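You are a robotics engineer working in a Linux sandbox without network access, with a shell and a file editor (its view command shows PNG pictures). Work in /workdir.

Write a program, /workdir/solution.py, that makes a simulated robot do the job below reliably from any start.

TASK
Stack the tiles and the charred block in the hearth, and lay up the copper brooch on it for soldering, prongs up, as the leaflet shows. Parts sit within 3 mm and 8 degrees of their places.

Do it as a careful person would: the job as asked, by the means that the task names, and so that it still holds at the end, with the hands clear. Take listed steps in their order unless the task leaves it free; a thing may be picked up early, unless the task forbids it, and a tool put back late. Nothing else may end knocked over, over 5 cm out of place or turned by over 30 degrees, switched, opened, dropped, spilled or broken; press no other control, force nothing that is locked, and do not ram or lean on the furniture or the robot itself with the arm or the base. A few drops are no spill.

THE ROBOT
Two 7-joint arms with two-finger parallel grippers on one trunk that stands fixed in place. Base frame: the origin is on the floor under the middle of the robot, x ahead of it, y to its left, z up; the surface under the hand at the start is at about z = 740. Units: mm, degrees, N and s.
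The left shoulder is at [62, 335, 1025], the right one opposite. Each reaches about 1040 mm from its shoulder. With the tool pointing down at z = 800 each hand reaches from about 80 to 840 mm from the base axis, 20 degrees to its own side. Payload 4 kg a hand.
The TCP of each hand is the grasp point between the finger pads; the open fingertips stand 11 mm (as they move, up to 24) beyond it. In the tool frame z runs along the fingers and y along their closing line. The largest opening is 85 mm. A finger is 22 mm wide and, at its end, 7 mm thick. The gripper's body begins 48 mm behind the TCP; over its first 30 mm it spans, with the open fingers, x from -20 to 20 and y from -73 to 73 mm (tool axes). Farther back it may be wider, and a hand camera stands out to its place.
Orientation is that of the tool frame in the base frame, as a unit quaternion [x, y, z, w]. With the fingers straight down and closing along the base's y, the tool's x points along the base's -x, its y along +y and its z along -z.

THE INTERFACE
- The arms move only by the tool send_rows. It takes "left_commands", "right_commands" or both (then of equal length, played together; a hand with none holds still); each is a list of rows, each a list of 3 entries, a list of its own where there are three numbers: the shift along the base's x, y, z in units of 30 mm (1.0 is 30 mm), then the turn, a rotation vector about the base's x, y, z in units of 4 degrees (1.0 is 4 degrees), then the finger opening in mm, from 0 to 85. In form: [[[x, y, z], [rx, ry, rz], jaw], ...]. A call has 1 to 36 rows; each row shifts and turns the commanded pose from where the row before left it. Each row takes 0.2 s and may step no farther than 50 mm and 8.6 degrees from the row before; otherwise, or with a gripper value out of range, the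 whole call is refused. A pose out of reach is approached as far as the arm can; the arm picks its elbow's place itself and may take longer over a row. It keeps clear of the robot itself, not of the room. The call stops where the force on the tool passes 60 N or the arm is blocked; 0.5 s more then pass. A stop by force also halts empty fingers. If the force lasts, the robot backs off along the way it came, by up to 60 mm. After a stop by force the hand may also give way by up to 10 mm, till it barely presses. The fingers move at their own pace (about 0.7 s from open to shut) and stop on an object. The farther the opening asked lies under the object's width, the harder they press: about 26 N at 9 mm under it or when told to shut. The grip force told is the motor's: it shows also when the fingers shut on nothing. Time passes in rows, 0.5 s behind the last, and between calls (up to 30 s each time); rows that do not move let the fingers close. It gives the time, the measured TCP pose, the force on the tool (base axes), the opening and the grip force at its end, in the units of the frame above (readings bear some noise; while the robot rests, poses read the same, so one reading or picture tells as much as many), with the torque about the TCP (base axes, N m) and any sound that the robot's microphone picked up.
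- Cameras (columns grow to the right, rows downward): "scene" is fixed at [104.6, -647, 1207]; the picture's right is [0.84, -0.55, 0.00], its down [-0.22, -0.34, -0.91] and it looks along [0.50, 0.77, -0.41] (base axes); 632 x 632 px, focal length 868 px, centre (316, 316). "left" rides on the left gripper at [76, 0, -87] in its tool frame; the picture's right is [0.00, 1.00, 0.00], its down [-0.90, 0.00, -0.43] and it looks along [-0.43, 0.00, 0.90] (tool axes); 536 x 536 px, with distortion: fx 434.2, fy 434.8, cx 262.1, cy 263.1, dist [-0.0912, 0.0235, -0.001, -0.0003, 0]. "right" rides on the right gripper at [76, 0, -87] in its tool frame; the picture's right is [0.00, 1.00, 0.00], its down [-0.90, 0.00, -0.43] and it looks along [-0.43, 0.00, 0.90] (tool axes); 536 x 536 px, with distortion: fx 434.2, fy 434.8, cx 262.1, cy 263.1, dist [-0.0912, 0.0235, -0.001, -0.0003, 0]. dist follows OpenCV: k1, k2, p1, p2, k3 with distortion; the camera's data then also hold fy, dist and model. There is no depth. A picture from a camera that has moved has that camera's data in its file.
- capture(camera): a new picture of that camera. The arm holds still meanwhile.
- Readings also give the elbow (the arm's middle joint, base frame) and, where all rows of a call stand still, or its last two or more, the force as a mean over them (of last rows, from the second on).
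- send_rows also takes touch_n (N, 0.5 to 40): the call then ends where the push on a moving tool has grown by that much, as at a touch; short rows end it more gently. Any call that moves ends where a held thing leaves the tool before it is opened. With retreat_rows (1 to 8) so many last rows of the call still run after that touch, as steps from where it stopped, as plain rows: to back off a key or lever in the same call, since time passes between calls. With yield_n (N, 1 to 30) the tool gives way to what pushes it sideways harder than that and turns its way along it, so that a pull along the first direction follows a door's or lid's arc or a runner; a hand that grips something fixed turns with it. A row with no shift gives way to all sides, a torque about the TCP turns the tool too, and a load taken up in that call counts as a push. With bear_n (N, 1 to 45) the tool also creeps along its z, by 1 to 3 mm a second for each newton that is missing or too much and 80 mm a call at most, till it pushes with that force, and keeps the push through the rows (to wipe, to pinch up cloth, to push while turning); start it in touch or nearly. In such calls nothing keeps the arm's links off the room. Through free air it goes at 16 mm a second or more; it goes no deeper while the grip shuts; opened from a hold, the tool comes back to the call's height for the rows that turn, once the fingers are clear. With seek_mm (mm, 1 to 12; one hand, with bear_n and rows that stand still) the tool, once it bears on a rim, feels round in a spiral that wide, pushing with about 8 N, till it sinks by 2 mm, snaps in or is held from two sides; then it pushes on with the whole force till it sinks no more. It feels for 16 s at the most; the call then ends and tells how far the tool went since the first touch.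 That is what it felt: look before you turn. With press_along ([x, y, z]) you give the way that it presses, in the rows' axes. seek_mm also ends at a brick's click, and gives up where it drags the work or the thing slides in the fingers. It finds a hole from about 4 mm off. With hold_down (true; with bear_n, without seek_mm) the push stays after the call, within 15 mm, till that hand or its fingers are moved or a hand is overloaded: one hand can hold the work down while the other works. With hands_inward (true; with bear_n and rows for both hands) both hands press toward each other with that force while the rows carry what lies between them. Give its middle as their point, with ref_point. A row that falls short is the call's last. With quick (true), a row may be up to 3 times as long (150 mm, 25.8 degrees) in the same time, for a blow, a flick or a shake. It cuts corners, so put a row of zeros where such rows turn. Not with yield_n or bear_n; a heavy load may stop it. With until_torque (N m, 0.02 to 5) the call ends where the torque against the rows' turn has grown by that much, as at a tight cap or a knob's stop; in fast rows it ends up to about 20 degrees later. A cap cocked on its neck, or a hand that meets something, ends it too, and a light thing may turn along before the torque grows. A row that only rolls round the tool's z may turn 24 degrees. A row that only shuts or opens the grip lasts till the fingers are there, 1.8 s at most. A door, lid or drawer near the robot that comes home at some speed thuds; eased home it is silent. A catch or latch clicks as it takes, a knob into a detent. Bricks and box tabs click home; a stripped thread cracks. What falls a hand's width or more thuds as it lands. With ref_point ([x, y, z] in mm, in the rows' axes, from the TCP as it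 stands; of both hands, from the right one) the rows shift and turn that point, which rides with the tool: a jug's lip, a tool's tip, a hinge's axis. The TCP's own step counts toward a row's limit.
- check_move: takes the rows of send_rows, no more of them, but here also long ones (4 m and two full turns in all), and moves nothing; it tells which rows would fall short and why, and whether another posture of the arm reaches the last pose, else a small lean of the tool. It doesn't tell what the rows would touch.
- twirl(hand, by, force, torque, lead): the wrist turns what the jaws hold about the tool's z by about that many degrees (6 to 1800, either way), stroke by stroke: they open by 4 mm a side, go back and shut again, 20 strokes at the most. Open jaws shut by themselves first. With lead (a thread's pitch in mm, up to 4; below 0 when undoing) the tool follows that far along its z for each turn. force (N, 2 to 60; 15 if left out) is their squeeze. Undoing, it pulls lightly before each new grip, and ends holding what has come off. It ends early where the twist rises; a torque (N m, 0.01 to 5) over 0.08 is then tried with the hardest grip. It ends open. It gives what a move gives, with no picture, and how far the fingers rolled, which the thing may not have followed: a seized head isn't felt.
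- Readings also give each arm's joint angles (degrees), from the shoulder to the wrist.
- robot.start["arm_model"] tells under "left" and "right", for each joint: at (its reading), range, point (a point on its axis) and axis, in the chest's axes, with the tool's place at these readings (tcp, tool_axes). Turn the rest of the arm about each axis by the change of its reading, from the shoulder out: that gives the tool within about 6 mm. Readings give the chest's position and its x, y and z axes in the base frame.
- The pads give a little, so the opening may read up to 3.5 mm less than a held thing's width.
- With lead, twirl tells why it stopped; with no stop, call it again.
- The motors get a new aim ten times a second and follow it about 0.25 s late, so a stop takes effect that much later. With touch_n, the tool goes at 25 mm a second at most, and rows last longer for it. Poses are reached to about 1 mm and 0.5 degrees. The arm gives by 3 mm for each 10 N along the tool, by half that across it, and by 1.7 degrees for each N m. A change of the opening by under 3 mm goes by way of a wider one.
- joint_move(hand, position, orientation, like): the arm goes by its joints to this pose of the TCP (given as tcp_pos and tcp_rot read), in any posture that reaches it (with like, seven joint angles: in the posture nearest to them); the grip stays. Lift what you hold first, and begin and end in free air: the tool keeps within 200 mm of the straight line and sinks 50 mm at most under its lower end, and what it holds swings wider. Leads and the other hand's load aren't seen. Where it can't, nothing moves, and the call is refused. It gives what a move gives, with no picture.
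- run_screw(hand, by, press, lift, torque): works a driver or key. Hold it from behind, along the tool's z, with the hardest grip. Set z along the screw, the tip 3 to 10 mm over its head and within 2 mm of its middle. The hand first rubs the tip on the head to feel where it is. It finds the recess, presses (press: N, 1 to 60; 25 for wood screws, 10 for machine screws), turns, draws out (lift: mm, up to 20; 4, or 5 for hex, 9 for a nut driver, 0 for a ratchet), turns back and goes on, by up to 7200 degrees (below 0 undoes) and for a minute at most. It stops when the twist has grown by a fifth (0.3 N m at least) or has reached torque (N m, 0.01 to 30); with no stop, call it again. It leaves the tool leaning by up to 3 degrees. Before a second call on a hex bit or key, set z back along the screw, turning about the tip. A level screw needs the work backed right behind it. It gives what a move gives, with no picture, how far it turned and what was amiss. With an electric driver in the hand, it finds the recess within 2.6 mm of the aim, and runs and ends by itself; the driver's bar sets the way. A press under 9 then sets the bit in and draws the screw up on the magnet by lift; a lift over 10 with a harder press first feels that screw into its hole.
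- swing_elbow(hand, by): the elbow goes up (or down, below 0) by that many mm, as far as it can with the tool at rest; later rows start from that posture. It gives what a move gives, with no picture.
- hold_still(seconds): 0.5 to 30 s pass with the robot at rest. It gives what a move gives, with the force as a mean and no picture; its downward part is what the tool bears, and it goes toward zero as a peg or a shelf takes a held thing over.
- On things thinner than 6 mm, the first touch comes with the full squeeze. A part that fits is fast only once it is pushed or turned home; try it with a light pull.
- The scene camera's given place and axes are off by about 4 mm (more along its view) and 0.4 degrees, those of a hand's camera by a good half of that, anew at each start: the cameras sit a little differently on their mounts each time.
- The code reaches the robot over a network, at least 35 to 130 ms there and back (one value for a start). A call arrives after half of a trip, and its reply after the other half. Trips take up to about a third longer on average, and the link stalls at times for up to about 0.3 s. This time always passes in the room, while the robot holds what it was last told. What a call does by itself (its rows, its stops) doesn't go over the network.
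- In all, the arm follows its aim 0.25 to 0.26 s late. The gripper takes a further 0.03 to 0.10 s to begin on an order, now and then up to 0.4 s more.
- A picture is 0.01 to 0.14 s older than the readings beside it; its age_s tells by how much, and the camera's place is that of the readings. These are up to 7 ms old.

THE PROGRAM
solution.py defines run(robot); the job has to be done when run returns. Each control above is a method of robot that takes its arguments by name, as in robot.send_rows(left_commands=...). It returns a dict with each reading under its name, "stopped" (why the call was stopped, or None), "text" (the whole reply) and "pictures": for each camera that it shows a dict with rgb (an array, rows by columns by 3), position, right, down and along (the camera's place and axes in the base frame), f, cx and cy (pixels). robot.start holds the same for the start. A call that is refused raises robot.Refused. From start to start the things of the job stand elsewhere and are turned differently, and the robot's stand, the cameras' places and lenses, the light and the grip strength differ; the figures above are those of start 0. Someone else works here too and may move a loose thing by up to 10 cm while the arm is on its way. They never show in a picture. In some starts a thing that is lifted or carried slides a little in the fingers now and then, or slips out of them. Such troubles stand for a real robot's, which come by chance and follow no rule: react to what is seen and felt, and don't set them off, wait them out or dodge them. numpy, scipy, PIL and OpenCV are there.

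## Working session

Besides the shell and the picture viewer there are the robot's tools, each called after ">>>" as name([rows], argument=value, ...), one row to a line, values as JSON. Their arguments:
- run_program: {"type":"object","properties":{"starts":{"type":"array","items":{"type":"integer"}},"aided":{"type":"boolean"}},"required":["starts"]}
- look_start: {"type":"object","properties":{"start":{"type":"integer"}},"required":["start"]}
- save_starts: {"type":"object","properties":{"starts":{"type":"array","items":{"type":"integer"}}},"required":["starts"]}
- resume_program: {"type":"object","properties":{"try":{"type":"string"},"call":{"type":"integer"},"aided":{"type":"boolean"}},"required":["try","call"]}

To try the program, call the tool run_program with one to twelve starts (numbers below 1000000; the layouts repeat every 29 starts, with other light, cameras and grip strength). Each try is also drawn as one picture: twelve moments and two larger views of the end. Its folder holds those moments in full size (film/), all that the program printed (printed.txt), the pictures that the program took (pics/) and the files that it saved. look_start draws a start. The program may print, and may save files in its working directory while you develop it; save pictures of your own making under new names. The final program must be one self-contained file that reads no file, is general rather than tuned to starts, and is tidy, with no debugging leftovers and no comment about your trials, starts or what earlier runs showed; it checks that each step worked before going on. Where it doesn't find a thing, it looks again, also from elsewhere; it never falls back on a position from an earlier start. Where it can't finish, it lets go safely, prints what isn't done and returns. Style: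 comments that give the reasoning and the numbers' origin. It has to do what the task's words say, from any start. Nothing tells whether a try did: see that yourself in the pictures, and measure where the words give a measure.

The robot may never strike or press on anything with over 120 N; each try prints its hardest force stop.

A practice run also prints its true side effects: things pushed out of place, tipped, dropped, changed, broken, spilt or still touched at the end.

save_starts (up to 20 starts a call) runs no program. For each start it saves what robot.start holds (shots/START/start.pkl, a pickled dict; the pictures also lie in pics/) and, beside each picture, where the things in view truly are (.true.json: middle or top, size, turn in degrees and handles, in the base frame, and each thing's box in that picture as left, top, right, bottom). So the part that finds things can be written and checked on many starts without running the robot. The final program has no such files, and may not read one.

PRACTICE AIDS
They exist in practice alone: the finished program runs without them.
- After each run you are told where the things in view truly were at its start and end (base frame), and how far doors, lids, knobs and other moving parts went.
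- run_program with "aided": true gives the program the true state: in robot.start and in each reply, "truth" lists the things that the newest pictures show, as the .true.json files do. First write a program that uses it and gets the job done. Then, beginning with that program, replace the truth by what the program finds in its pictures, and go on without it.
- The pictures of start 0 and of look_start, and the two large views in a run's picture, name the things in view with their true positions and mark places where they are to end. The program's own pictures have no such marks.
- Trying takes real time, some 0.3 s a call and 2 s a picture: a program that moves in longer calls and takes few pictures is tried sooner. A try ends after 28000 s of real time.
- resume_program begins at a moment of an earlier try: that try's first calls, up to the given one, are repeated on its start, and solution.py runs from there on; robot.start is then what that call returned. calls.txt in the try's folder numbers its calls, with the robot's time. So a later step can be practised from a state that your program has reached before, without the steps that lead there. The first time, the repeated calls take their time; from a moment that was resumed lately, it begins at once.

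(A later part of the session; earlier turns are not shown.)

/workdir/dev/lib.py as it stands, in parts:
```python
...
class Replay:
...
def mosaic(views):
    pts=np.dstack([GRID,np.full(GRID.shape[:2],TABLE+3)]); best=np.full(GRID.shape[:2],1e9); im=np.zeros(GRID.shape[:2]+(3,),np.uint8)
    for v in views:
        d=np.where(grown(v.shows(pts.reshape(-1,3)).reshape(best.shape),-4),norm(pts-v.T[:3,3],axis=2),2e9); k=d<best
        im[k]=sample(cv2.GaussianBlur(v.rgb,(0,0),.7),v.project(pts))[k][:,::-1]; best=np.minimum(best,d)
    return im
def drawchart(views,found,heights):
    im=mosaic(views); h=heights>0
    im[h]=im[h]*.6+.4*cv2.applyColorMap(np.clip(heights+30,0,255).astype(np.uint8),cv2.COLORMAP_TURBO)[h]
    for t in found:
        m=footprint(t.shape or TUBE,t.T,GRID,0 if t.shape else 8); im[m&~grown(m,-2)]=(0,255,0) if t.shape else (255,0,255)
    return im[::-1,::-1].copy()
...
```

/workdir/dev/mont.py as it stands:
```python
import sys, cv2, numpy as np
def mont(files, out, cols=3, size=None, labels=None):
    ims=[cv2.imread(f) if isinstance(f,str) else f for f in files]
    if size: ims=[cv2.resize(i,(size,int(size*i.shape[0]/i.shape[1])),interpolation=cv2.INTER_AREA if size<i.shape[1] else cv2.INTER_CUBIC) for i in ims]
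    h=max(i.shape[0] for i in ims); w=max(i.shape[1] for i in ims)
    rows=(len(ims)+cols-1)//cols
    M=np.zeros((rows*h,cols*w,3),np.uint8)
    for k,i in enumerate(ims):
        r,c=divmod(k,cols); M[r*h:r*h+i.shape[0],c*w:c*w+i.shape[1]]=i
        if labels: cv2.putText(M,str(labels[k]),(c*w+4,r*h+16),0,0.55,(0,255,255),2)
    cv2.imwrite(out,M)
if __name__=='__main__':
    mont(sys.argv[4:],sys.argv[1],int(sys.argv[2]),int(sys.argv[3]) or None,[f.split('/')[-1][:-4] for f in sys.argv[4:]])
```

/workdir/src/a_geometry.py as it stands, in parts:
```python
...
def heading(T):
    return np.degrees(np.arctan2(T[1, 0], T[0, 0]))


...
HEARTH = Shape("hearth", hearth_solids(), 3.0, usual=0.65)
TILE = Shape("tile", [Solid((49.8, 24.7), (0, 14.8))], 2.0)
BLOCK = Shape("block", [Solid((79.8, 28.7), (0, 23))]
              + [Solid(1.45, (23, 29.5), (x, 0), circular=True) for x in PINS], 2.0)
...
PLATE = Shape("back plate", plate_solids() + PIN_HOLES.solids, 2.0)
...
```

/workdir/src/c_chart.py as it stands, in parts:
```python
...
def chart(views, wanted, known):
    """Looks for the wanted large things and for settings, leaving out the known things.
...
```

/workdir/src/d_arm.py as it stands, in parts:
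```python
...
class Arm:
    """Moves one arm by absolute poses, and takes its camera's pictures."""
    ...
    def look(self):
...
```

```bash
cd /workdir && cat src/c_chart.py src/d_arm.py
```

```text
# ---------------------------------------------------------------------------- the chart

CELL = 2.0
CORNER = np.array([290.0, -560.0])  # the chart covers all of the table that the arms reach
GRID = np.dstack(np.meshgrid(np.arange(CORNER[0], 1060, CELL), np.arange(CORNER[1], 800, CELL),
                             indexing="ij"))


def grown(mask, by):
    """The mask or heights widened by so many mm; narrowed if that is below 0."""
    disc = cv2.getStructuringElement(cv2.MORPH_ELLIPSE, (2 * round(abs(by) / CELL) + 1,) * 2)
    return (cv2.dilate if by > 0 else cv2.erode)(mask.astype(np.float32), disc).astype(mask.dtype)


def blobs(mask):
    """The connected pieces of a mask, the largest first."""
    count, labels, stats, _ = cv2.connectedComponentsWithStats(mask.astype(np.uint8))
    order = sorted(range(1, count), key=lambda k: -stats[k, cv2.CC_STAT_AREA])
    return (labels == k for k in order)


def behind(pale):
    """All that lies in or behind a large pale area, bridging the 130 mm wide prints on it."""
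    card = np.zeros(pale.shape, np.uint8)
    for piece in blobs(grown(grown(pale, -2), 6)):
        if piece.sum() * CELL ** 2 < 2500:
            break
        card[grown(piece, -4)] = 1
    card = cv2.morphologyEx(card, cv2.MORPH_CLOSE, np.ones((1, int(130 / CELL)), np.uint8))
    return np.cumsum(card, axis=0) > 0


def footprint(shape, T, grid, margin=0.0):
    """Which of these level places the shape covers."""
    xy = abs((grid - T[:2, 3]) @ T[:2, :2])
    if shape in (PLATE, TUBE):
        return norm(xy, axis=-1) < shape.half[0] + margin
    return (xy < shape.half + margin).all(-1)


def colours(view, others):
    """What one view shows in the chart's cells: a mask for each colour, and the cells it sees."""
    # At half a tile's height, the things' sides smear out as much one way as the other.
    points = np.dstack([GRID, np.full(GRID.shape[:2], TABLE + 7)])
    seen = grown(view.shows(points.reshape(-1, 3), others).reshape(GRID.shape[:2]), -4)
    r, g, b = np.moveaxis(sample(np.log(cv2.GaussianBlur(view.rgb, (0, 0), 0.8) + 6),
                                 view.project(points)), 2, 0)
    # The table fills most of the near half. Colours relative to it are free of the camera's
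    # cast: redness is 0.03 on card and walls, 0.04 on char, 0.06 on steel, over 0.2 on copper.
    table = seen & (GRID[..., 0] < 740)
    red, yellow, light = (c - np.median(c[table]) for c in (r - g, g - b, g))
    gold = yellow > np.maximum(red, 0) + 0.22
    copper = (red > 0.16) & ~gold
    tint = cv2.GaussianBlur(np.minimum(red, 0.06), (0, 0), 1.5)
    grey = (tint > 0.017) & ~copper & ~gold
    # Card is both lighter and warmer: that sum is over 0.65 on it and under 0.4 on the table.
    # The floor before the table is pale too, but the leaflets stand at the back.
    pale = (light > 0.2) & (light + 15 * tint > 0.55) & (GRID[..., 0] > 500)
    card = behind(seen & pale & ~copper & ~gold)
    return seen, {"card": card, "copper": copper, "gold": gold, "steel": grey,
                  "char": grey & (light < -0.45), "other": copper | (red < -0.08)}


def best_match(image, shape):
    """Where the shape's footprint best fits the image: (score, pose); 1 is a perfect fit."""
    size = int(norm(shape.half) / CELL) + 6
    patch = np.dstack(np.mgrid[-size:size + 1, -size:size + 1]) * CELL
    best = (0.0, None)
    for yaw in [0] if shape is PLATE else range(0, 180, 5):
        inside, wide = (footprint(shape, pose(yaw=yaw), patch, margin) for margin in (0, 8))
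        rim = wide & ~inside
        score = cv2.filter2D(image, -1, inside / inside.sum() - 0.7 * rim / rim.sum(),
                             borderType=cv2.BORDER_CONSTANT)
        cell = np.unravel_index(score.argmax(), score.shape)
        if score[cell] > best[0]:
            best = score[cell], pose(*GRID[cell], TABLE, yaw)
    return best


def chart(views, wanted, known):
    """Looks for the wanted large things and for settings, leaving out the known things.

    Gives what it found, the heights of all else that stands on the table, and the y of the wall
    at the table's left end (else of the chart's end).
    """
    seen, masks = zip(*(colours(view, known) for view in views))

    def vote(name, voters):
        ayes = sum(voter & mask[name] for voter, mask in zip(voters, masks))
        return (ayes / np.maximum(sum(voters), 1)).astype(np.float32)

    # A leaflet hides different ground in each view; only its foot is the same in all.
    leaflet = behind(vote("card", seen) > 0.65)
    bare = [s & ~grown(mask["card"] | leaflet, 4) for s, mask in zip(seen, masks)]
    share = {name: vote(name, bare) for name in masks[0]}
    for thing in known:
        for image in share.values():
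            image[footprint(thing.shape, thing.T, GRID, 4)] = 0
    colour = {HEARTH: "steel", BLOCK: "char", TILE: "copper", PLATE: "copper"}
    found, wanted = [], list(wanted)
    while wanted:  # the best match first, since a tile half fits the plate and the plate a tile
        score, T, shape = max((best_match(share[colour[shape]], shape) + (shape,)
                               for shape in set(wanted)), key=lambda match: match[0])
        if score < 0.45:
            break
        wanted.remove(shape)
        found.append(Thing(shape, T))
        for image in share.values():
            image[footprint(shape, T, GRID, 8)] = 0
    for piece in blobs(share["copper"] > 0.5):
        cells = GRID[piece]
        if len(cells) * CELL ** 2 < 30:  # a tube covers 120 mm2, but glints break it up
            break
        sides = cv2.minAreaRect(cells.astype(np.float32))[1]
        if min(sides) < 32 and max(sides) < 50:  # the large setting, smeared; a jar is wider
            found.append(Thing(None, pose(*cells.mean(0), TABLE)))
            share["other"][grown(piece, 6)] = 0
    # Leaflets rise by 1.6 mm for each mm behind their foot; gold parts are flat; jars are 55 mm.
    heights = 1.6 * CELL * np.cumsum(grown(leaflet, 4), axis=0)
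    heights = np.maximum(heights, 12.0 * (share["gold"] > 0.5))
    heights = np.maximum(heights, 55.0 * grown(grown(share["other"] > 0.5, -4), 12))
    # The wall has the card's tint from its foot outward: in over half of each column's cells,
    # against under a tenth on the table.
    counted = (sum(seen) > 0) & ~leaflet
    for thing in known + found:
        counted &= ~footprint(thing.shape or LARGE, thing.T, GRID, 8)
    tinted = (vote("steel", seen) * counted).sum(0) / np.maximum(counted.sum(0), 1)
    wall = GRID[0, ::-1, 1][np.cumsum(tinted[::-1] - 0.3).argmax()]
    return found, heights.astype(np.float32), wall


def relief(ground, things):
    """Heights over the table: the ground with these things on it."""
    heights = ground.copy()
    corners = np.array(list(itertools.product((-1, 1), (-1, 1), (0, 1))))
    boxes = [apply(thing.T @ s.frame, corners * (*s.half, s.z[1] - s.z[0]) + (0, 0, s.z[0]))
             for thing in things for s in (thing.shape or LARGE).solids]
    for box in sorted(boxes, key=lambda box: box[:, 2].max()):
        cells = np.round((box[:, 1::-1] - CORNER[::-1]) / CELL).astype(np.int32)
        cv2.fillConvexPoly(heights, cv2.convexHull(cells), float(box[:, 2].max() - TABLE))
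    return np.maximum(heights, ground)


def clearance(points, heights):
    """How high the lowest of the points stands over what lies under it."""
    i, j = np.clip(np.round((points[:, :2] - CORNER) / CELL).astype(int),
                   0, np.array(heights.shape) - 1).T
    return (points[:, 2] - TABLE - heights[i, j]).min()


# ---------------------------------------------------------------------------- one arm

WRIST = 309.5   # from the wrist's middle to the TCP, by the arm model
REACH = 722.0   # shoulder to wrist: 735 fully stretched, less a reserve for corrections
OPEN = 85.0


def swing_and_spin(T):
    """Splits a tool pose's turn into its lean from straight down and its spin about itself."""
    axis = np.cross((0, 0, -1), T[:3, 2])
    swing = axis / (norm(axis) + 1e-9) * np.degrees(np.arccos(np.clip(-T[2, 2], -1, 1)))
    return swing, heading(nudged(np.eye(4), np.r_[0, 0, 0, -swing]) @ T @ DOWN)


@functools.lru_cache(None)
def hand_points(width):
    """Points on the hand's outline in the tool frame: palm, body, camera, plug, wrist."""
    solids = finger_solids(width) + [
        Solid((20, max(65, width / 2 + 31)), (-84, -48)), Solid(40, (-200, -78), circular=True),
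        Solid((36, 18), (-120, -72), (68, 0)), Solid((10, 20), (-120, -65), (-40, 0)),
        Solid((40, 48), (-168, -138), (40, 0)), Solid(48, (-WRIST, -200), circular=True)]
    far = np.array([1e3, 0, 0])
    return np.vstack([edges for s in solids for edges in (s.rims(6), s.uprights(6, far))])[:, :3]


class Arm:
    """Moves one arm by absolute poses, and takes its camera's pictures."""

    def __init__(self, robot, name):
        self.robot, self.name, self.side = robot, name, 1 if name == "left" else -1
        self.reading, self.jaw = robot.start, OPEN
        self.shoulder = np.array([62.0, 335.0 * self.side, 1025.0])
        self.mounts = [inv(self.read_pose()) @ camera_pose(robot.start["pictures"][name])]
        self.mount = self.mounts[0]  # the camera in the tool frame, as the pictures give it
        self.askew = np.zeros(6)     # how the camera really sits, as a step from that
        self.bias = np.eye(4)        # from the tool's reading to its pose
        self.wall = np.inf           # the y that the hand must stay short of
        self.held = None             # the part in the fingers
        self.grip = None             # its pose in the tool frame
        self.opened = OPEN           # the opening with which it was picked

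    def read_pose(self):
        T = np.eye(4)
        T[:3, :3] = Rotation.from_quat(self.reading[self.name + "_tcp_rot"]).as_matrix()
        T[:3, 3] = self.reading[self.name + "_tcp_pos"]
        return T

    @property
    def tool(self):
        return self.read_pose() @ self.bias

    @property
    def width(self):
        return float(np.clip(self.reading[self.name + "_width"], 0, OPEN))

    def holds(self):
        """Whether the part is still there: else the fingers have shut by 9 mm more."""
        return bool(self.held) and self.width > self.jaw + 4

    def look(self):
        picture = self.robot.capture(camera=self.name)["pictures"][self.name]
        camera = camera_pose(picture)
        # The tool's reading wanders by up to 1 mm with the posture, the camera's given pose does
        # not. So the first pictures fix the mount, and then each picture corrects the reading.
        if len(self.mounts) < 5:
            self.mounts.append(inv(self.read_pose()) @ camera)
            first = self.mounts[0]
            self.mount = nudged(first, np.mean([offset(first, m) for m in self.mounts], axis=0))
        self.bias = inv(self.read_pose()) @ camera @ inv(self.mount)
        fingers = Thing(Shape("fingers", finger_solids(self.width), 30), self.tool)
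        return View(picture, nudged(camera, self.askew), fingers)

    def stretch(self, T):
        """The line from the shoulder to the wrist."""
        return T[:3, 3] - WRIST * T[:3, 2] - self.shoulder

    def twist(self, T):
        """About how far the last joint stands from its inner stop (0), in -30..330."""
        across = np.cross(self.stretch(T), T[:3, 2])
        return (self.side * np.degrees(np.arctan2(-across @ T[:3, 0], across @ T[:3, 1]))
                + 30) % 360 - 30

    def reaches(self, T, lift=0):
        """Whether the arm is long enough, with room in the last joint and in the wrist's bend.

        It must also get to `lift` mm above the pose, where it needs less of a reserve.
        """
        line = self.stretch(T)
        return (260 < norm(line[:2]) and norm(line) < REACH and norm(line + (0, 0, lift)) < REACH + 8
                and line @ T[:3, 2] > np.cos(np.radians(112)) * norm(line)
                and 25 < self.twist(T) < 300 and self.beyond(T) == 0)

    def beyond(self, T):
        """By how much the hand comes nearer to the wall than 25 mm."""
        return max(0, (hand_points(OPEN) @ T[1, :3]).max() + T[1, 3] + 25 - self.wall)

    def winding(self, T):
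        """About how far the hand must spin to get to this pose; its last joint stops at 175."""
        return self.side * (self.twist(T) - 175 + self.reading[self.name + "_joint angles"][6])

    @staticmethod
    def between(A, B, step, about=0):
        """Poses from A (left out) to B, spinning the way round that is nearest to `about`."""
        (swing_a, spin_a), (swing_b, spin_b) = swing_and_spin(A), swing_and_spin(B)
        spin = about + wrapped(spin_b - spin_a - about)
        turn = abs(spin) + norm(swing_b - swing_a)
        count = int(max(1, np.ceil(norm(B[:3, 3] - A[:3, 3]) / step), np.ceil(turn / 8)))
        return [nudged(pose(*A[:3, 3] + k * (B[:3, 3] - A[:3, 3])),
                       np.r_[0, 0, 0, swing_a + k * (swing_b - swing_a)])
                @ pose(yaw=spin_a + k * spin) @ DOWN for k in np.arange(1, count + 1) / count]

    def rows(self, poses, step):
        path = [self.tool]
        for T in poses:
            path += self.between(path[-1], T, step)
        return [[list((B[:3, 3] - A[:3, 3]) / 30),
                 list(Rotation.from_matrix(B[:3, :3] @ A[:3, :3].T).as_rotvec(degrees=True) / 4),
                 self.jaw] for A, B in zip(path, path[1:])]

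    def send(self, rows, **options):
        """Plays the rows; tells why they were cut short, if they were."""
        # The elbow swings out as the hand spins, so it is looked after each 64 degrees.
        count = 8 if 4 * sum(norm(row[1]) for row in rows) > 64 else 36
        for first in range(0, len(rows), count):
            self.reading = self.robot.send_rows(
                **{self.name + "_commands": rows[first:first + count]}, **options)
            if self.reading["stopped"]:
                return self.reading["stopped"]
            if not options:
                self.raise_elbow()
        return None

    def raise_elbow(self):
        """Keeps the elbow over the arm's own line.

        Outward a wall may stand beside the table; far inward the wrist runs into its stops.
        """
        elbow, line = self.reading[self.name + "_elbow"] - self.shoulder, self.stretch(self.tool)
        out = self.side * elbow[1] - max(0, self.side * line[1])
        inward = self.side * np.cross(elbow, line)[2] / norm(line[:2])
        if out > 70 or inward > 150:
            note('elbow', self.name, self.reading[self.name + "_elbow"])
            with contextlib.suppress(self.robot.Refused):
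                self.reading = self.robot.swing_elbow(hand=self.name, by=150)
            note('elbow now', self.reading[self.name + "_elbow"], self.reading[self.name + "_joint angles"])

    def flipped(self):
        """Whether the wrist has gone round its straight pose, so that it now bends backward."""
        roll, bend = self.reading[self.name + "_joint angles"][4:6]
        return abs(roll) > 90 and bend < -10

    def straighten(self, T):
        """Goes to the pose joint by joint, with the elbow up and the wrist bent forward."""
        with contextlib.suppress(self.robot.Refused):
            self.reading = self.robot.joint_move(
                hand=self.name, position=list(T[:3, 3]), like=[15, 10, 0, 100, 0, 75, 120],
                orientation=list(Rotation.from_matrix(T[:3, :3]).as_quat()))

    def move(self, *poses, step=45, **options):
        return self.send(self.rows(poses, step), **options)

    def set_jaw(self, opening):
        self.jaw = float(np.clip(opening, 0, OPEN))
        self.send([[[0, 0, 0], [0, 0, 0], self.jaw]] * 2)
```

```bash
cd /workdir && cat src/a_geometry.py src/b_vision.py
```

```text
"""Stack the tiles and the block in the hearth and lay up the copper brooch on the block.

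The leaflet's order: two tiles into the hearth's pockets, the block across them, the back
plate onto the block's pins, four tubes into the round collars, four small prong settings
into the square ones, the large prong setting into the middle.

The hand cameras chart the table from above. Each part is then measured close up by fitting
the edges of its model to the picture. The collars leave only 0.5 mm of play, less than the
cameras' mounts are off, so the held part and its seat are measured in one and the same
picture, and the depth at which the part touches tells whether it went in.

Units are mm, degrees and N. A pose is a 4 x 4 matrix in the base frame; a part's origin is
the middle of its underside.
"""
import collections
import contextlib
import functools
import itertools

import cv2
import numpy as np
from numpy.linalg import inv, norm
from scipy.optimize import least_squares
from scipy.spatial.transform import Rotation

TABLE = 740.0  # given with the task


class Trouble(Exception):
    """A step did not work; the text says what was seen or felt."""


class OutOfReach(Trouble):
    """Neither hand can get to a place."""


# ---------------------------------------------------------------------------- poses

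def pose(x=0.0, y=0.0, z=0.0, yaw=0.0, pitch=0.0, roll=0.0):
    T = np.eye(4)
    T[:3, :3] = Rotation.from_euler("ZYX", [yaw, pitch, roll], degrees=True).as_matrix()
    T[:3, 3] = x, y, z
    return T


def apply(T, points):
    return points @ T[:3, :3].T + T[:3, 3]


def shifted(T, x=0.0, y=0.0, z=0.0):
    """The pose moved along the base's axes."""
    T = T.copy()
    T[:3, 3] += x, y, z
    return T


def nudged(T, step):
    """The pose moved by a shift and a rotation vector, both in its own axes."""
    D = np.eye(4)
    D[:3, :3] = Rotation.from_rotvec(step[3:], degrees=True).as_matrix()
    D[:3, 3] = step[:3]
    return T @ D


def offset(A, B):
    """The step that nudges A into B."""
    D = inv(A) @ B
    return np.r_[D[:3, 3], Rotation.from_matrix(D[:3, :3]).as_rotvec(degrees=True)]


def heading(T):
    return np.degrees(np.arctan2(T[1, 0], T[0, 0]))


def tilt(T):
    return np.degrees(np.arccos(np.clip(T[2, 2], -1, 1)))


def apart(A, B):
    """The level distance between two poses."""
    return norm(A[:2, 3] - B[:2, 3])


def wrapped(angle, period=360.0):
    return (angle + period / 2) % period - period / 2


DOWN = pose(pitch=180)  # fingers straight down, closing along y, the camera towards -x


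# ---------------------------------------------------------------------------- models

class Solid:
    """An upright box or cylinder; hollow if it has a wall, a mere mark if it has no height."""

    def __init__(self, half, z, at=(0, 0), yaw=0, wall=0, circular=False):
        self.half, self.z, self.wall, self.circular = np.ones(2) * half, z, wall, circular
        self.frame = pose(*at, yaw=yaw)
        self.local = inv(self.frame)

    def holds(self, points, margin=0.02):
        p = apply(self.local, points)
        order = 2 if self.circular else np.inf
        inside = norm(p[:, :2] / (self.half + margin), order, axis=1) < 1
        if self.wall:
            inside &= norm(p[:, :2] / (self.half - self.wall - margin), order, axis=1) > 1
        return inside & (p[:, 2] > self.z[0]) & (p[:, 2] < self.z[1])

    def crossing(self, p, d, half):
        """Where the rays p + t d enter and leave the outline, as values of t."""
        p, d = p[:, :2] / half, d[:, :2] / half
        if not self.circular:
            a, b = (-1 - p) / d, (1 - p) / d
            return np.minimum(a, b).max(1), np.maximum(a, b).min(1)
        a, b = (d * d).sum(1), (p * d).sum(1)
        root = np.sqrt(np.maximum(b * b - a * ((p * p).sum(1) - 1), 0))
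        return (-b - root) / a, (-b + root) / a

    def hides(self, points, eye, skin=0.08):
        """Which points the solid hides; the skin lets points on its own surface be seen."""
        if self.z[0] == self.z[1]:
            return np.zeros(len(points), bool)
        p = apply(self.local, points)
        d = apply(self.local, eye) - p + 1e-7
        a, b = (self.z[0] + skin - p[:, 2]) / d[:, 2], (self.z[1] - skin - p[:, 2]) / d[:, 2]
        enter, leave = self.crossing(p, d, self.half - skin)
        enter = np.maximum(np.maximum(enter, np.minimum(a, b)), 0)
        leave = np.minimum(np.minimum(leave, np.maximum(a, b)), 1)
        if not self.wall:
            return enter < leave
        first, last = self.crossing(p, d, self.half - self.wall + skin)
        return (enter < leave) & ((enter < first) | (leave > last))

    def rims(self, step):
        """Points and tangents along the level edges."""
        found = []
        for half in [self.half, self.half - self.wall][:2 if self.wall else 1]:
            if self.circular:
                a = spaced(0, 2 * np.pi, min(step / half[0], 1.0))
                xy, along = np.c_[np.cos(a), np.sin(a)], np.c_[-np.sin(a), np.cos(a)]
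            else:
                u, v = (spaced(-1, 1, step / h) for h in half)
                xy = np.array([(k, s) for k in u for s in (-1, 1)]
                              + [(s, k) for k in v for s in (-1, 1)])
                along = np.repeat(np.eye(2), [2 * len(u), 2 * len(v)], axis=0)
            for z in {self.z[0] + 0.01, self.z[1] - 0.01} if self.z[0] < self.z[1] else self.z[:1]:
                found.append(np.c_[xy * half, np.full(len(xy), z), along, np.zeros(len(xy))])
        return self.placed(np.vstack(found))

    def uprights(self, step, eye):
        """Points and tangents along a box's corners, or a cylinder's sides as the eye sees them."""
        corners = np.array(list(itertools.product((-1, 1), repeat=2)))
        if self.circular:
            x, y, _ = apply(self.local, eye)
            a = np.arctan2(y, x) + np.array([-1, 1]) * np.arccos(
                min(1, self.half[0] / np.hypot(x, y + 1e-9)))
            corners = np.c_[np.cos(a), np.sin(a)]
        found = [(*c * self.half, z, 0, 0, 1) for c in corners for z in spaced(*self.z, step)]
        return self.placed(np.reshape(found, (-1, 6)))

    def placed(self, edges):
        return np.c_[apply(self.frame, edges[:, :3]), edges[:, 3:] @ self.frame[:3, :3].T]


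def spaced(low, high, step):
    """The middles of equal pieces, about one step long, between low and high."""
    count = int(np.ceil((high - low) / step))
    return low + (np.arange(count) + 0.5) * (high - low) / max(count, 1)


class Shape:
    """A kind of thing, made of solids whose edges are sampled each `step` mm.

    It looks the same after each turn by `period` about its z. `usual` is how well its edges
    agree with a picture of it: thin and dull ones show less.
    """

    def __init__(self, name, solids, step, period=180, usual=0.8):
        self.name, self.solids, self.step = name, solids, step
        self.period, self.usual = period, usual
        self.rims = np.vstack([s.rims(step) for s in solids])
        # The ends of a thin rod are too small to show.
        self.lines = np.vstack([self.exposed(s, s.rims(step)) for s in solids if max(s.half) > 1])
        self.half, self.height = abs(self.rims[:, :2]).max(0), self.rims[:, 2].max()
        self.hull = Solid(self.half + 0.5, (self.rims[:, 2].min() - 0.5, self.height + 0.5))

    def exposed(self, solid, edges):
        """Drops the edges that lie within another solid, or flush in its face."""
        for other in self.solids:
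            if other is not solid:
                edges = edges[~other.holds(edges[:, :3])]
        return edges

    def hides(self, points, eye):
        hidden = self.hull.hides(points, eye)
        if hidden.any():
            hidden[hidden] = np.any([s.hides(points[hidden], eye) for s in self.solids], axis=0)
        return hidden

    def edges(self, eye):
        """Points and tangents (n x 6) of the edges that face the eye."""
        edges = np.vstack([self.lines] + [s.uprights(self.step, eye) for s in self.solids])
        return edges[~self.hides(edges[:, :3], eye)]


# All sizes below were measured in close pictures of the things.
HEARTH_FLOOR, PLATE_FLOOR = 4.0, 2.0
MARK = (PLATE_FLOOR + 0.1,) * 2  # of a hole in the plate only the upper edge shows
POCKETS, PINS = (-33.0, 33.0), (-16.0, 16.0)
# The eight outer seats lie on a 31 mm ring, each turned outward: round, square, round, ...
RING = [pose(yaw=22.5 + 45 * k) @ pose(31.0) for k in range(8)]


def hearth_solids():
    solids = [Solid((95.8, 67.8), (0, HEARTH_FLOOR))]
    solids += [Solid((29.5, 54.5), (HEARTH_FLOOR, 8), (x, 0), wall=3) for x in POCKETS]
    for end in (-1, 1):
        solids.append(Solid((1.75, 33.7), (HEARTH_FLOOR, 26.3), (83.15 * end, 0)))
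        for side in (-1, 1):
            solids.append(Solid((5.45, 1.75), (HEARTH_FLOOR, 26.3), (75.95 * end, 31.95 * side)))
            solids.append(Solid(3.7, (5.4, 5.4), (84.2 * end, 56.1 * side), circular=True))
    return solids


def plate_solids():
    solids = [Solid(26, (0, PLATE_FLOOR), circular=True),
              Solid(10.6, (PLATE_FLOOR, 10), wall=1.1), Solid(6.9, MARK)]
    for k, seat in enumerate(RING):
        at = seat[:2, 3]
        solids += [Solid(10.2, (0, PLATE_FLOOR), at, circular=True),
                   Solid(3.77, MARK, at, circular=True),
                   Solid(7.5, (PLATE_FLOOR, 6), at, heading(seat), wall=1.0) if k % 2 else
                   Solid(8.1, (PLATE_FLOOR, 5.8), at, wall=1.2, circular=True)]
    return solids


def prong_solids(half, bands, top):
    """Two square bands, joined by a prong in each corner and a strut in each side."""
    corners = itertools.product((1 - half, half - 1), repeat=2)
    sides = (half - 0.75) * np.r_[np.eye(2), -np.eye(2)]
    return ([Solid(half, band, wall=0.92) for band in bands]
            + [Solid(0.95, (0, top), corner, circular=True) for corner in corners]
            + [Solid(0.75, (bands[0][1], bands[1][0]), side, circular=True) for side in sides])


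HEARTH = Shape("hearth", hearth_solids(), 3.0, usual=0.65)
TILE = Shape("tile", [Solid((49.8, 24.7), (0, 14.8))], 2.0)
BLOCK = Shape("block", [Solid((79.8, 28.7), (0, 23))]
              + [Solid(1.45, (23, 29.5), (x, 0), circular=True) for x in PINS], 2.0)
PIN_HOLES = Shape("pin holes", [Solid(2.25, MARK, (x, 0), circular=True) for x in PINS], 0.4)
PLATE = Shape("back plate", plate_solids() + PIN_HOLES.solids, 2.0)
TUBE = Shape("tube setting", [Solid(6.2, (0, 14), wall=1.0, circular=True)], 1.0, 15, 0.85)
SMALL = Shape("small prong setting", prong_solids(6, [(0, 5.1), (9.2, 12.3)], 16.6), 1.0, 90, 0.6)
LARGE = Shape("large prong setting", prong_solids(9, [(0, 8), (14, 18.8)], 26), 1.3, 90, 0.65)
SETTINGS = (TUBE, SMALL, LARGE)
# The wide open fingers' rubber faces and backing plates, in the tool frame.
PADS = Shape("pads", [Solid((10.9, half), (-26.8, 9.5), (0, side * y)) for side in (-1, 1)
                      for y, half in ((43.3, 0.8), (46.5, 2.4))], 1.5, usual=0.65)


def fingertip(width):
    """How far the fingertips stand beyond the TCP: they swing on 57 mm links (felt by touch)."""
    return np.sqrt(57.15 ** 2 - (width / 2 - 5) ** 2) - 32.6


def finger_solids(width):
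    """Both fingers in the tool frame: the pad, the link behind it, and the knuckle above."""
    tip, solids = fingertip(width), []
    for half_x, thick, start, end in ((11, 7, 0, 40), (9, 14.5, 7, 42),
                                      (18, max(32, 60 - width / 2), 42, tip + 48)):
        solids += [Solid((half_x, thick / 2), (tip - end, tip - start),
                         (0, side * (width + thick) / 2)) for side in (-1, 1)]
    return solids


class Thing:
    """Something on the table. A setting seen only from afar has no shape yet."""

    def __init__(self, shape, T, measured=False, propped=False):
        self.shape, self.T, self.measured = shape, T, measured
        self.propped = propped  # it has dropped onto other things
        self.seat = None        # once in place: its pose on what bears it


# ---------------------------------------------------------------------------- pictures

def camera_pose(picture):
    T = np.eye(4)
    axes = np.c_[picture["right"], picture["down"], picture["along"]]
    T[:3, :3], T[:3, 3] = Rotation.from_matrix(axes).as_matrix(), picture["position"]
    return T


def sample(image, uv):
    uv = uv.astype(np.float32)
    return cv2.remap(image, uv[..., 0], uv[..., 1], cv2.INTER_LINEAR,
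                     borderMode=cv2.BORDER_REPLICATE)


def root(weight, floor):
    """Scales a pose's misfit to units of its error, which the models' own faults keep over a floor."""
    return np.linalg.cholesky(inv(inv(weight + 1e-6 * np.eye(6)) + np.diag(np.square(floor)))).T


class View:
    """One picture, with the camera's pose and the fingers that stand in it."""

    def __init__(self, picture, T, fingers, blur=0.7):
        self.picture, self.T, self.fingers, self.blur = picture, T, fingers, blur
        self.rgb = picture["rgb"].astype(np.float32)
        self.focal = np.array([picture["f"], picture.get("fy", picture["f"])])
        self.centre = np.array([picture["cx"], picture["cy"]])
        self.dist = picture.get("dist", (0,) * 5)
        # The square root evens out the grain between dark and bright places.
        self.smooth = cv2.GaussianBlur(np.sqrt(self.rgb + 4), (0, 0), blur)
        gx, gy = (cv2.Sobel(self.smooth, -1, *d, scale=1 / 8) for d in ((1, 0), (0, 1)))
        xx, xy, yy = (gx * gx).sum(2), (gx * gy).sum(2), (gy * gy).sum(2)
        # Edge direction as a doubled angle, so that dark-to-bright equals bright-to-dark.
        # Its length nears 1 where an edge stands well out of the picture's usual texture.
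        self.slant = np.dstack([xx - yy, 2 * xy]) / (xx + yy + 4 * np.median(xx + yy))[..., None]

    def blurred(self):
        """The same view with broad edges, which a rougher guess still meets."""
        return View(self.picture, self.T, self.fingers, blur=2.0)

    def changes(self, before, point):
        """How much each pixel differs from an earlier view of the point from the same place."""
        level = point + 80 * np.array([(1, 1, 0), (1, -1, 0), (-1, -1, 0), (-1, 1, 0)])
        warp = cv2.getPerspectiveTransform(*(np.float32(v.project(level)) for v in (before, self)))
        now, earlier = np.log(self.smooth), np.log(cv2.warpPerspective(
            before.smooth, warp, self.rgb.shape[1::-1], borderMode=cv2.BORDER_REPLICATE))
        earlier += np.median(now - earlier, axis=(0, 1))
        # What lies higher or lower than the point is still off by a few pixels.
        return np.min([cv2.GaussianBlur(norm(now - np.roll(earlier, shift, (0, 1)), axis=2), (0, 0), 2)
                       for shift in itertools.product(range(-3, 4), repeat=2)], axis=0)

    def project(self, points):
        q = apply(inv(self.T), points)
        xy = np.clip(q[..., :2] / np.maximum(q[..., 2:], 1), -1.2, 1.2)  # the lens model's range
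        x, y = xy[..., 0], xy[..., 1]
        r = x * x + y * y
        k1, k2, p1, p2, k3 = self.dist
        gain = 1 + r * (k1 + r * (k2 + r * k3))
        return np.stack([x * gain + 2 * p1 * x * y + p2 * (r + 2 * x * x),
                         y * gain + 2 * p2 * x * y + p1 * (r + 2 * y * y)],
                        axis=-1) * self.focal + self.centre

    def shows(self, points, others=(), fingers=True):
        """Which points lie in the picture, and behind neither a finger nor one of the others."""
        uv = self.project(points)
        seen = ((uv > 3) & (uv < np.array(self.rgb.shape[1::-1]) - 4)).all(1)
        for thing in [self.fingers] * fingers + list(others):
            local = inv(thing.T)
            seen[seen] = ~thing.shape.hides(apply(local, points[seen]), apply(local, self.T[:3, 3]))
        return seen

    def edges(self, shape, T, others):
        """The shape's edge points in view (in its own axes), their pixels and normals."""
        edges = shape.edges(apply(inv(T), self.T[:3, 3]))
        edges = edges[self.shows(apply(T, edges[:, :3]), others, shape is not PADS)]
        uv = self.project(apply(T, edges[:, :3]))
        along = self.project(apply(T, edges[:, :3] + 0.05 * edges[:, 3:])) - uv
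        return edges[:, :3], uv, along[:, ::-1] * (-1, 1) / (norm(along, axis=1)[:, None] + 1e-9)

    def agreement(self, uv, normals):
        """1 if the picture has edges at these pixels that run as the normals say; 0 by chance."""
        doubled = np.c_[normals[:, 0] ** 2 - normals[:, 1] ** 2, 2 * normals.prod(1)]
        return (sample(self.slant, uv) * doubled).sum(-1).mean(-1)

    def nearest_edges(self, uv, normals, window):
        """How far along each normal the picture's edge lies (to a part of a pixel), how strong."""
        k = np.arange(-window - 1, window + 1.01, 0.5)
        line = uv[:, None] + normals[:, None] * k[:, None]
        aside = (normals[:, ::-1] * (-1, 1))[:, None]
        profile = sum(sample(self.smooth, line + j * aside) for j in (-1, 0, 1)) / 3
        slope = norm(profile[:, 2:] - profile[:, :-2], axis=2)
        before, here, after, k = slope[:, :-2], slope[:, 1:-1], slope[:, 2:], k[2:-2]
        peaks = here * ((here > before) & (here >= after)) * np.exp(-1.4 * (k / window) ** 2)
        best = np.arange(len(uv)), peaks.argmax(1)
        bend = np.minimum(before[best] - 2 * here[best] + after[best], -1e-6)
        found = peaks[best] > 0
        return found * (k[best[1]] + (before[best] - after[best]) / bend / 4), found * here[best]

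    def misses(self, shape, T, others, window):
        """For each edge point: how far the picture's edge lies, the trust in that, and how the
        point moves as the pose is nudged."""
        points, uv, normals = self.edges(shape, T, others)
        if len(points) < FEW:
            return np.zeros((0, 8))
        miss, strength = self.nearest_edges(uv, normals, window)
        slopes = [((self.project(apply(nudged(T, step), points)) - uv) * normals).sum(1) / 0.01
                  for step in 0.01 * np.eye(6)]
        trust = np.minimum(strength / (np.median(strength) + 1e-6), 1.5)
        return np.column_stack([miss, trust, *slopes])


FEW = 20  # fewer edge points than this may agree with a picture by chance


def scan(views, shape, poses, reach, others=(), axes=np.eye(3)[:2], pull=0.0):
    """Slides each pose by up to `reach` along the axes; gives (score, pose), the best first.

    Each mm costs `pull`, so that a shadow's edge does not win over the expected one.
    """
    found = []
    for T in poses:
        outlines = []
        for view in views:
            edges = view.edges(shape, T, others)
            points, uv, normals = (e[::1 + len(views) * len(e) // 400] for e in edges)
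            if len(points) >= FEW:
                slope = np.stack([view.project(apply(T, points) + axis) - uv for axis in axes])
                outlines.append((view, uv, normals, slope))
        if not outlines:
            continue
        speed = np.mean([norm(slope, axis=2).mean(1) for *_, slope in outlines], axis=0)
        width, best = 1.5 * views[0].blur / speed, np.zeros(len(axes))  # an edge's ridge, in mm
        for counts, stride in ((np.ceil(reach / width), width), ([2] * len(axes), width / 3)):
            grid = best + stride * np.stack(np.meshgrid(
                *(np.arange(-count, count + 1) for count in counts)), axis=-1).reshape(-1, len(axes))
            scores = np.mean([view.agreement(uv + np.tensordot(grid, slope, 1), normals)
                              for view, uv, normals, slope in outlines], axis=0)
            scores = scores / shape.usual - pull * norm(grid, axis=1)
            best = grid[scores.argmax()]
        found.append((scores.max(), shifted(T, *best @ axes)))
    return sorted(found, key=lambda match: -match[0])


def fit(views, shape, T, spread, others=(), prior=None):
    """Pulls the model's edges onto those of the pictures.

    `spread` is how far the pose may lie from `prior` (else from T), as a step in its own axes.
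    Gives the score, the pose, and the weight (6 x 6) that the pictures lend to it.
    """
    prior, stiffness = T if prior is None else prior, np.diag(1 / np.square(spread))
    for window in np.round(views[0].blur * np.array([7, 6, 4, 4])) / 2:
        rows = np.vstack([view.misses(shape, T, others, window) for view in views])
        if not len(rows):
            return 0.0, T, np.zeros((6, 6))
        miss, trust, J, step = rows[:, 0], rows[:, 1], rows[:, 2:], np.zeros(6)
        for _ in range(5):
            # Neighbouring points err alike, so each counts as good to 1 px only.
            weights = trust / (1 + (4 * (J @ step - miss) / window) ** 2)
            weight = J.T @ (J * weights[:, None])
            step = np.linalg.solve(weight + stiffness,
                                   J.T @ (weights * miss) + stiffness @ offset(T, prior))
        T = nudged(T, step)
    outlines = [(view, *view.edges(shape, T, others)[1:]) for view in views]
    total = sum(len(uv) * view.agreement(uv[None], normals)[0]
                for view, uv, normals in outlines if len(uv))
    return total / max(FEW, sum(len(uv) for _, uv, _ in outlines)) / shape.usual, T, weight
```

```bash
cd /workdir && cat /tmp/t11.py; cat dev/surv.py; cat dev/pics.py; cat dev/lib.py; sed -n 1,3p runs/023_start31/notes.txt | cut -c1-600
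```

```text
exec(open('/workdir/dev/surv.py').read())
ims=[]
for a in sys.argv[1:]:
    run,e=a.split(':'); views=sviews((run,int(e)))
    found,h,wall=chart(views,[HEARTH,TILE,TILE,BLOCK,PLATE],[]); ims.append(drawchart(views,found,h))
cv2.imwrite('view/a.png',np.vstack([np.hstack(ims[i:i+2]) for i in range(0,len(ims),2)]))
exec(open('/workdir/dev/straylib.py').read())
SURV=pickle.load(open('/workdir/dev/surveys.pkl','rb'))
def sviews(key): return [unview(dict(p,picture=dict(p['picture'],rgb=cv2.imdecode(p['picture']['rgb'],1)))) for p in SURV[key][1]]
# pics.py RUN call... : the last picture at or before each call, cropped about the middle
import sys,pickle,cv2,numpy as np
sys.path.insert(0,'/workdir/dev'); from mont import mont
start,calls=pickle.load(open(f'/workdir/runs/{sys.argv[1]}/log.pkl','rb')); ims=[]
for a in sys.argv[2:]:
    n,*h=a.split(':'); h=int(h[0]) if h else 130
    c=[c for c in calls[:int(n)] if c[0]=='capture'][-1]; im=cv2.imdecode(c[2]['pictures'][c[1]['camera']]['rgb'],1)[:,:,::-1]
    im=cv2.resize(im[268-h:268+h,268-h:268+h],(400,400),interpolation=cv2.INTER_CUBIC); cv2.putText(im,n,(4,16),0,.6,(255,255,0),1); ims.append(im)
mont(ims,'/workdir/view/a.png',3)
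import sys, os, glob, json, pickle, time
sys.path.insert(0,'/workdir/dev')
from mont import mont
for _f in sorted(glob.glob('/workdir/src/[a-z]_*.py')): exec(compile(open(_f).read(),_f,'exec'))
np.set_printoptions(suppress=True,precision=2,linewidth=220)
def shot(i): return pickle.load(open(f'/workdir/shots/{i}/start.pkl','rb'))
def truth(i):
    out={}
    for c in('scene','left','right'):
        for t in json.load(open(f'/workdir/shots/{i}/pics/000_{c}.true.json'))['things']: out[(t['name'],tuple(t['centre']))]=t
    return list(out.values())
def overlay(v,items,size=400,others=(),pad=14,col=(255,255,0)):
    uv=np.vstack([v.edges(s,T,others)[1] for s,T in items])
    im=v.rgb.astype(np.uint8)[:,:,::-1]
    if len(uv)==0: return cv2.resize(im,(size,size))
    c=(uv.min(0)+uv.max(0))/2; h=min((uv.max(0)-uv.min(0)).max()/2+pad,290); k=size/2/h
    M=np.array([[k,0,size/2-k*c[0]],[0,k,size/2-k*c[1]]]); im=cv2.warpAffine(im,M,(size,size),flags=cv2.INTER_CUBIC)
    for p in (uv-c)*k+size/2: cv2.circle(im,(int(p[0]*16),int(p[1]*16)),12,col,-1,cv2.LINE_AA,4)
    return im
def loadlog(run):
    f=glob.glob(f'/workdir/runs/{run}/log.pkl')[0]
    start,calls=pickle.load(open(f,'rb')); return start,calls
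def unpack(d):
    d=dict(d)
    if d.get('pictures'): d['pictures']={c:dict(p,rgb=cv2.imdecode(p['rgb'],1)) for c,p in d['pictures'].items()}
    return d
class End(BaseException): pass
class Replay:
    class Refused(Exception): pass
    def __init__(s,run): s.start,s.calls=loadlog(run); s.n=0
    def __getattr__(s,name):
        def call(**kw):
            if s.n>=len(s.calls) or s.calls[s.n][0]!=name: raise End(f'call {s.n}: {name} vs {s.calls[s.n][0] if s.n<len(s.calls) else None}')
            s.n+=1; return unpack(s.calls[s.n-1][2])
        return call
def allviews(run):
    r=Replay(run); arms={h:Arm(r,h) for h in('left','right')}; out=[]
    while r.n<len(r.calls):
        name,kw,d=r.calls[r.n]
        if name=='capture': v=arms[kw['camera']].look(); v.arm=kw['camera']; v.call=r.n; out.append(v)
        else:
            r.n+=1
            if 'left_tcp_pos' in d:
                for a in arms.values(): a.reading=d
    return out
def mosaic(views):
    pts=np.dstack([GRID,np.full(GRID.shape[:2],TABLE+3)]); best=np.full(GRID.shape[:2],1e9); im=np.zeros(GRID.shape[:2]+(3,),np.uint8)
    for v in views:
        d=np.where(grown(v.shows(pts.reshape(-1,3)).reshape(best.shape),-4),norm(pts-v.T[:3,3],axis=2),2e9); k=d<best
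        im[k]=sample(cv2.GaussianBlur(v.rgb,(0,0),.7),v.project(pts))[k][:,::-1]; best=np.minimum(best,d)
    return im
def drawchart(views,found,heights):
    im=mosaic(views); h=heights>0
    im[h]=im[h]*.6+.4*cv2.applyColorMap(np.clip(heights+30,0,255).astype(np.uint8),cv2.COLORMAP_TURBO)[h]
    for t in found:
        m=footprint(t.shape or TUBE,t.T,GRID,0 if t.shape else 8); im[m&~grown(m,-2)]=(0,255,0) if t.shape else (255,0,255)
    return im[::-1,::-1].copy()
exec(open('/workdir/dev/note.py').read())
def replay(runname,quiet=False):
    global LOG,KEEP,QUIET
    LOG=Replay(runname); KEEP=True; QUIET=quiet; NOTES.clear(); job=Job(LOG)
    try: job.work()
    except End as e: print('END',e)
    return job
# keep.py run : replays a run with its own solution.py, pickles nothing; returns notes
def oldreplay(runname,upto=10**9):
    src=open(f'/workdir/runs/{runname}/solution.py').read().split('# ======================= development only')[0]
    g={'KEEP':True,'QUIET':True}; exec(src,g); r=Replay(runname); r.calls=r.calls[:upto]; g['LOG']=r
    job=g['Job'](r)
    try: job.work()
    except End as e: pass
    return g['NOTES'],job,g
  5 elbow left [295.4, 408.5, 1363.3]
  6 elbow now [285.8, 346.2, 1380.6] [-3.3, 32.5, -6.3, 59.5, 3.3, 87.9, 142.6]
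 15 elbow right [315.1, -466.4, 1328.9]
```

```bash
cd /workdir && cat dev/straylib.py | head -40; cat dev/note.py; cat dev/suffix.py; grep survey runs/023_start31/notes.txt | cut -c1-500
```

```text
exec(open('/workdir/dev/lib.py').read())
def convert(g,obj):
    """things/views from an old run's namespace into the current one"""
    shapes={s.name:s for s in (HEARTH,TILE,BLOCK,PLATE,TUBE,SMALL,LARGE)}
    if isinstance(obj,g['Thing']):
        t=Thing(shapes.get(obj.shape.name,obj.shape) if obj.shape else None,obj.T.copy(),obj.measured,obj.propped); t.seat=obj.seat; return t
    return View(obj.picture,obj.T,Thing(Shape('fingers',[Solid(s.half,s.z,s.frame[:2,3]) for s in obj.fingers.shape.solids],30),obj.fingers.T))
def harvest(run,first_only=True):
    """replays a run with its own source; gives the cases: before/after views, state, later close views"""
    f=f'/workdir/runs/{run}/cases.pkl'
    if os.path.exists(f): return pickle.load(open(f,'rb'))
    src=open(f'/workdir/runs/{run}/solution.py').read().split('# ======================= development only')[0]
    g={'KEEP':True,'QUIET':True}; exec(src,g); r=Replay(run); g['LOG']=r; J=g['Job']; cases=[]; st={}
    def pack(v): return dict(picture=v.picture,T=v.T,tool=v.fingers.T,width=2*abs(v.fingers.shape.solids[0].frame[1,3])-7)
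    def things(ts): return [(t.shape.name if t.shape else None,t.T.copy(),t.measured) for t in ts]
    nm='strays' if hasattr(J,'strays') else 'stray'; review,strays,look=J.review,getattr(J,nm),g['Arm'].look
    def _review(s): review(s); st['loose']=things(s.loose)
    def _strays(s):
        c=dict(n=r.n,before=pack(s.overview[2]),loose=st['loose'],stack=things(s.stack),table=s.table,views=[]); cases.append(c); st['c']=c
        return strays(s)
    def _look(s):
        v=look(s)
        if 'c' in st and len(st['c']['views'])<16: st['c']['views'].append(pack(v))
        return v
    J.review,g['Arm'].look=_review,_look; setattr(J,nm,_strays)
    try: J(r).work()
    except (End,cv2.error) as e: print(str(e)[:50])
    pickle.dump(cases,open(f,'wb')); return cases
SH={s.name:s for s in (HEARTH,TILE,BLOCK,PLATE,TUBE,SMALL,LARGE)}
def unview(p): return View(p['picture'],p['T'],Thing(Shape('fingers',finger_solids(p['width']),30),p['tool']))
def setup(c):
    class R: start=shot(0); Refused=Exception
    job=Job(R); job.table=c['table']; job.stack=[Thing(SH[n],T,m) for n,T,m in c['stack']]
    loose=[Thing(SH.get(n),T,m) for n,T,m in c['loose']]
    job.overview=(None,None,unview(c['before']),relief(np.zeros_like(job.ground),loose)>0)
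    job.look_from=lambda *a: unview(c['views'][0])
    return job


NOTES = []
def note(tag, *args):
    log = globals().get('LOG'); n = (len(log.calls) if 'robot' in vars(log) else log.n) if log else 0
    out = []
    if args and isinstance(args[0], View):
        view, shape, T, score = args[:4]
        if globals().get('KEEP') and shape: NOTES.append((n, tag, view, shape, T, score))
        if shape: out = [shape.name[:5], np.r_[T[:3, 3], heading(T)].round(2), 's=%.2f' % score]
        args = args[4:]
    if not globals().get('QUIET'): print('%3d' % n, tag, *out, *[a.round(2) if isinstance(a, np.ndarray) else a for a in args], file=globals().get('NOTEFILE'))


# ======================= development only: log every call =======================
import pickle as _pickle, time as _time, traceback as _tb
np.set_printoptions(suppress=True, precision=2, linewidth=200)
_run = run
class _Log:
    def __init__(s, robot):
        s.robot, s.start, s.Refused, s.calls = robot, robot.start, robot.Refused, []
    def __getattr__(s, name):
        def call(**kw):
            r = getattr(s.robot, name)(**kw)
            d = dict(r)
            if d.get('pictures'):
                d['pictures'] = {c: dict(p, rgb=cv2.imencode('.png', p['rgb'])[1]) for c, p in d['pictures'].items()}
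            s.calls.append((name, kw, d))
            return r
        return call
def run(robot):
    global LOG, NOTEFILE
    NOTEFILE = open('notes.txt', 'w', buffering=1)
    LOG = _Log(robot); t = _time.process_time()
    try:
        _run(LOG)
    except Exception:
        print(_tb.format_exc())
    print('calls', len(LOG.calls), 'pictures', sum(c[0] == 'capture' for c in LOG.calls), 'cpu', round(_time.process_time() - t))
    _pickle.dump((robot.start, LOG.calls), open('log.pkl', 'wb'))
 19 survey 14 13 [('heart', 660, 120), ('back ', 522, -200), ('tile', 462, 120), ('block', 712, 406), ('tile', 776, 250), ('?', 650, -129), ('?', 739, -51), ('?', 724, -279), ('?', 761, 96), ('?', 780, 48), ('?', 725, -142), ('?', 587, -123), ('?', 556, 134), ('?', 522, 8), ('?', 807, 292)]
112 survey 13 12 [('back ', 522, -200), ('block', 712, 404), ('tile', 774, 248), ('?', 650, -129), ('?', 737, -52), ('?', 760, 95), ('?', 779, 48), ('?', 722, -278), ('?', 724, -142), ('?', 520, 8), ('?', 586, -123), ('?', 555, 134), ('?', 763, -524)]
147 survey 12 12 [('back ', 522, -200), ('block', 710, 404), ('tile', 764, 248), ('?', 650, -130), ('?', 737, -52), ('?', 721, -278), ('?', 760, 96), ('?', 554, 134), ('?', 779, 48), ('?', 724, -142), ('?', 585, -123), ('?', 520, 8)]
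179 survey 12 12 [('back ', 522, -200), ('block', 708, 406), ('tile', 780, 292), ('?', 649, -129), ('?', 738, -51), ('?', 723, -278), ('?', 760, 95), ('?', 779, 48), ('?', 725, -142), ('?', 554, 134), ('?', 586, -123), ('?', 520, 8)]
213 survey 13 12 [('back ', 522, -200), ('block', 710, 406), ('tile', 780, 292), ('?', 650, -130), ('?', 760, 95), ('?', 737, -52), ('?', 722, -278), ('?', 779, 48), ('?', 724, -142), ('?', 521, 7), ('?', 586, -123), ('?', 554, 133), ('?', 763, -520)]
```

```bash
cd /workdir && cat > dev/sv.py <<'EOF'
exec(open('/workdir/dev/lib.py').read())
def views_of(run,lo,hi):
    r=Replay(run); arms={h:Arm(r,h) for h in('left','right')}; out=[]; k=0
    while r.n<min(hi,len(r.calls)):
        name,kw,d=r.calls[r.n]
        if name=='capture' and (r.n>=lo or len(arms[kw['camera']].mounts)<5):
            n=r.n; v=arms[kw['camera']].look(); v.arm=kw['camera']; v.call=r.n
            if n>=lo: out.append(v)
        else:
            r.n+=1
            if 'left_tcp_pos' in d:
                for a in arms.values(): a.reading=d
    return out
def survey_views(run,call): return views_of(run,max(0,call-30),call)[-8:]
EOF
cat > /tmp/t20.py <<'EOF'
exec(open('/workdir/dev/sv.py').read())
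views=survey_views('023_start31',19)
found,h,wall=chart(views,[HEARTH,TILE,TILE,BLOCK,PLATE],[])
for t in found:
    if t.shape: print(t.shape.name,t.T[:2,3],heading(t.T))
a=drawchart(views,found,h); m=mosaic(views)[::-1,::-1]
cv2.imwrite('view/a.png',cv2.resize(np.vstack([m[60:260,130:430],a[60:260,130:430]]),None,fx=2.5,fy=2.5,interpolation=cv2.INTER_CUBIC))
EOF
timeout 300 python /tmp/t20.py
```

```text
hearth [660. 120.] 89.99999999999999
back plate [ 522. -200.] 0.0
tile [462. 120.] 119.99999999999999
block [712. 406.] 170.0
tile [776. 250.] 95.0
```

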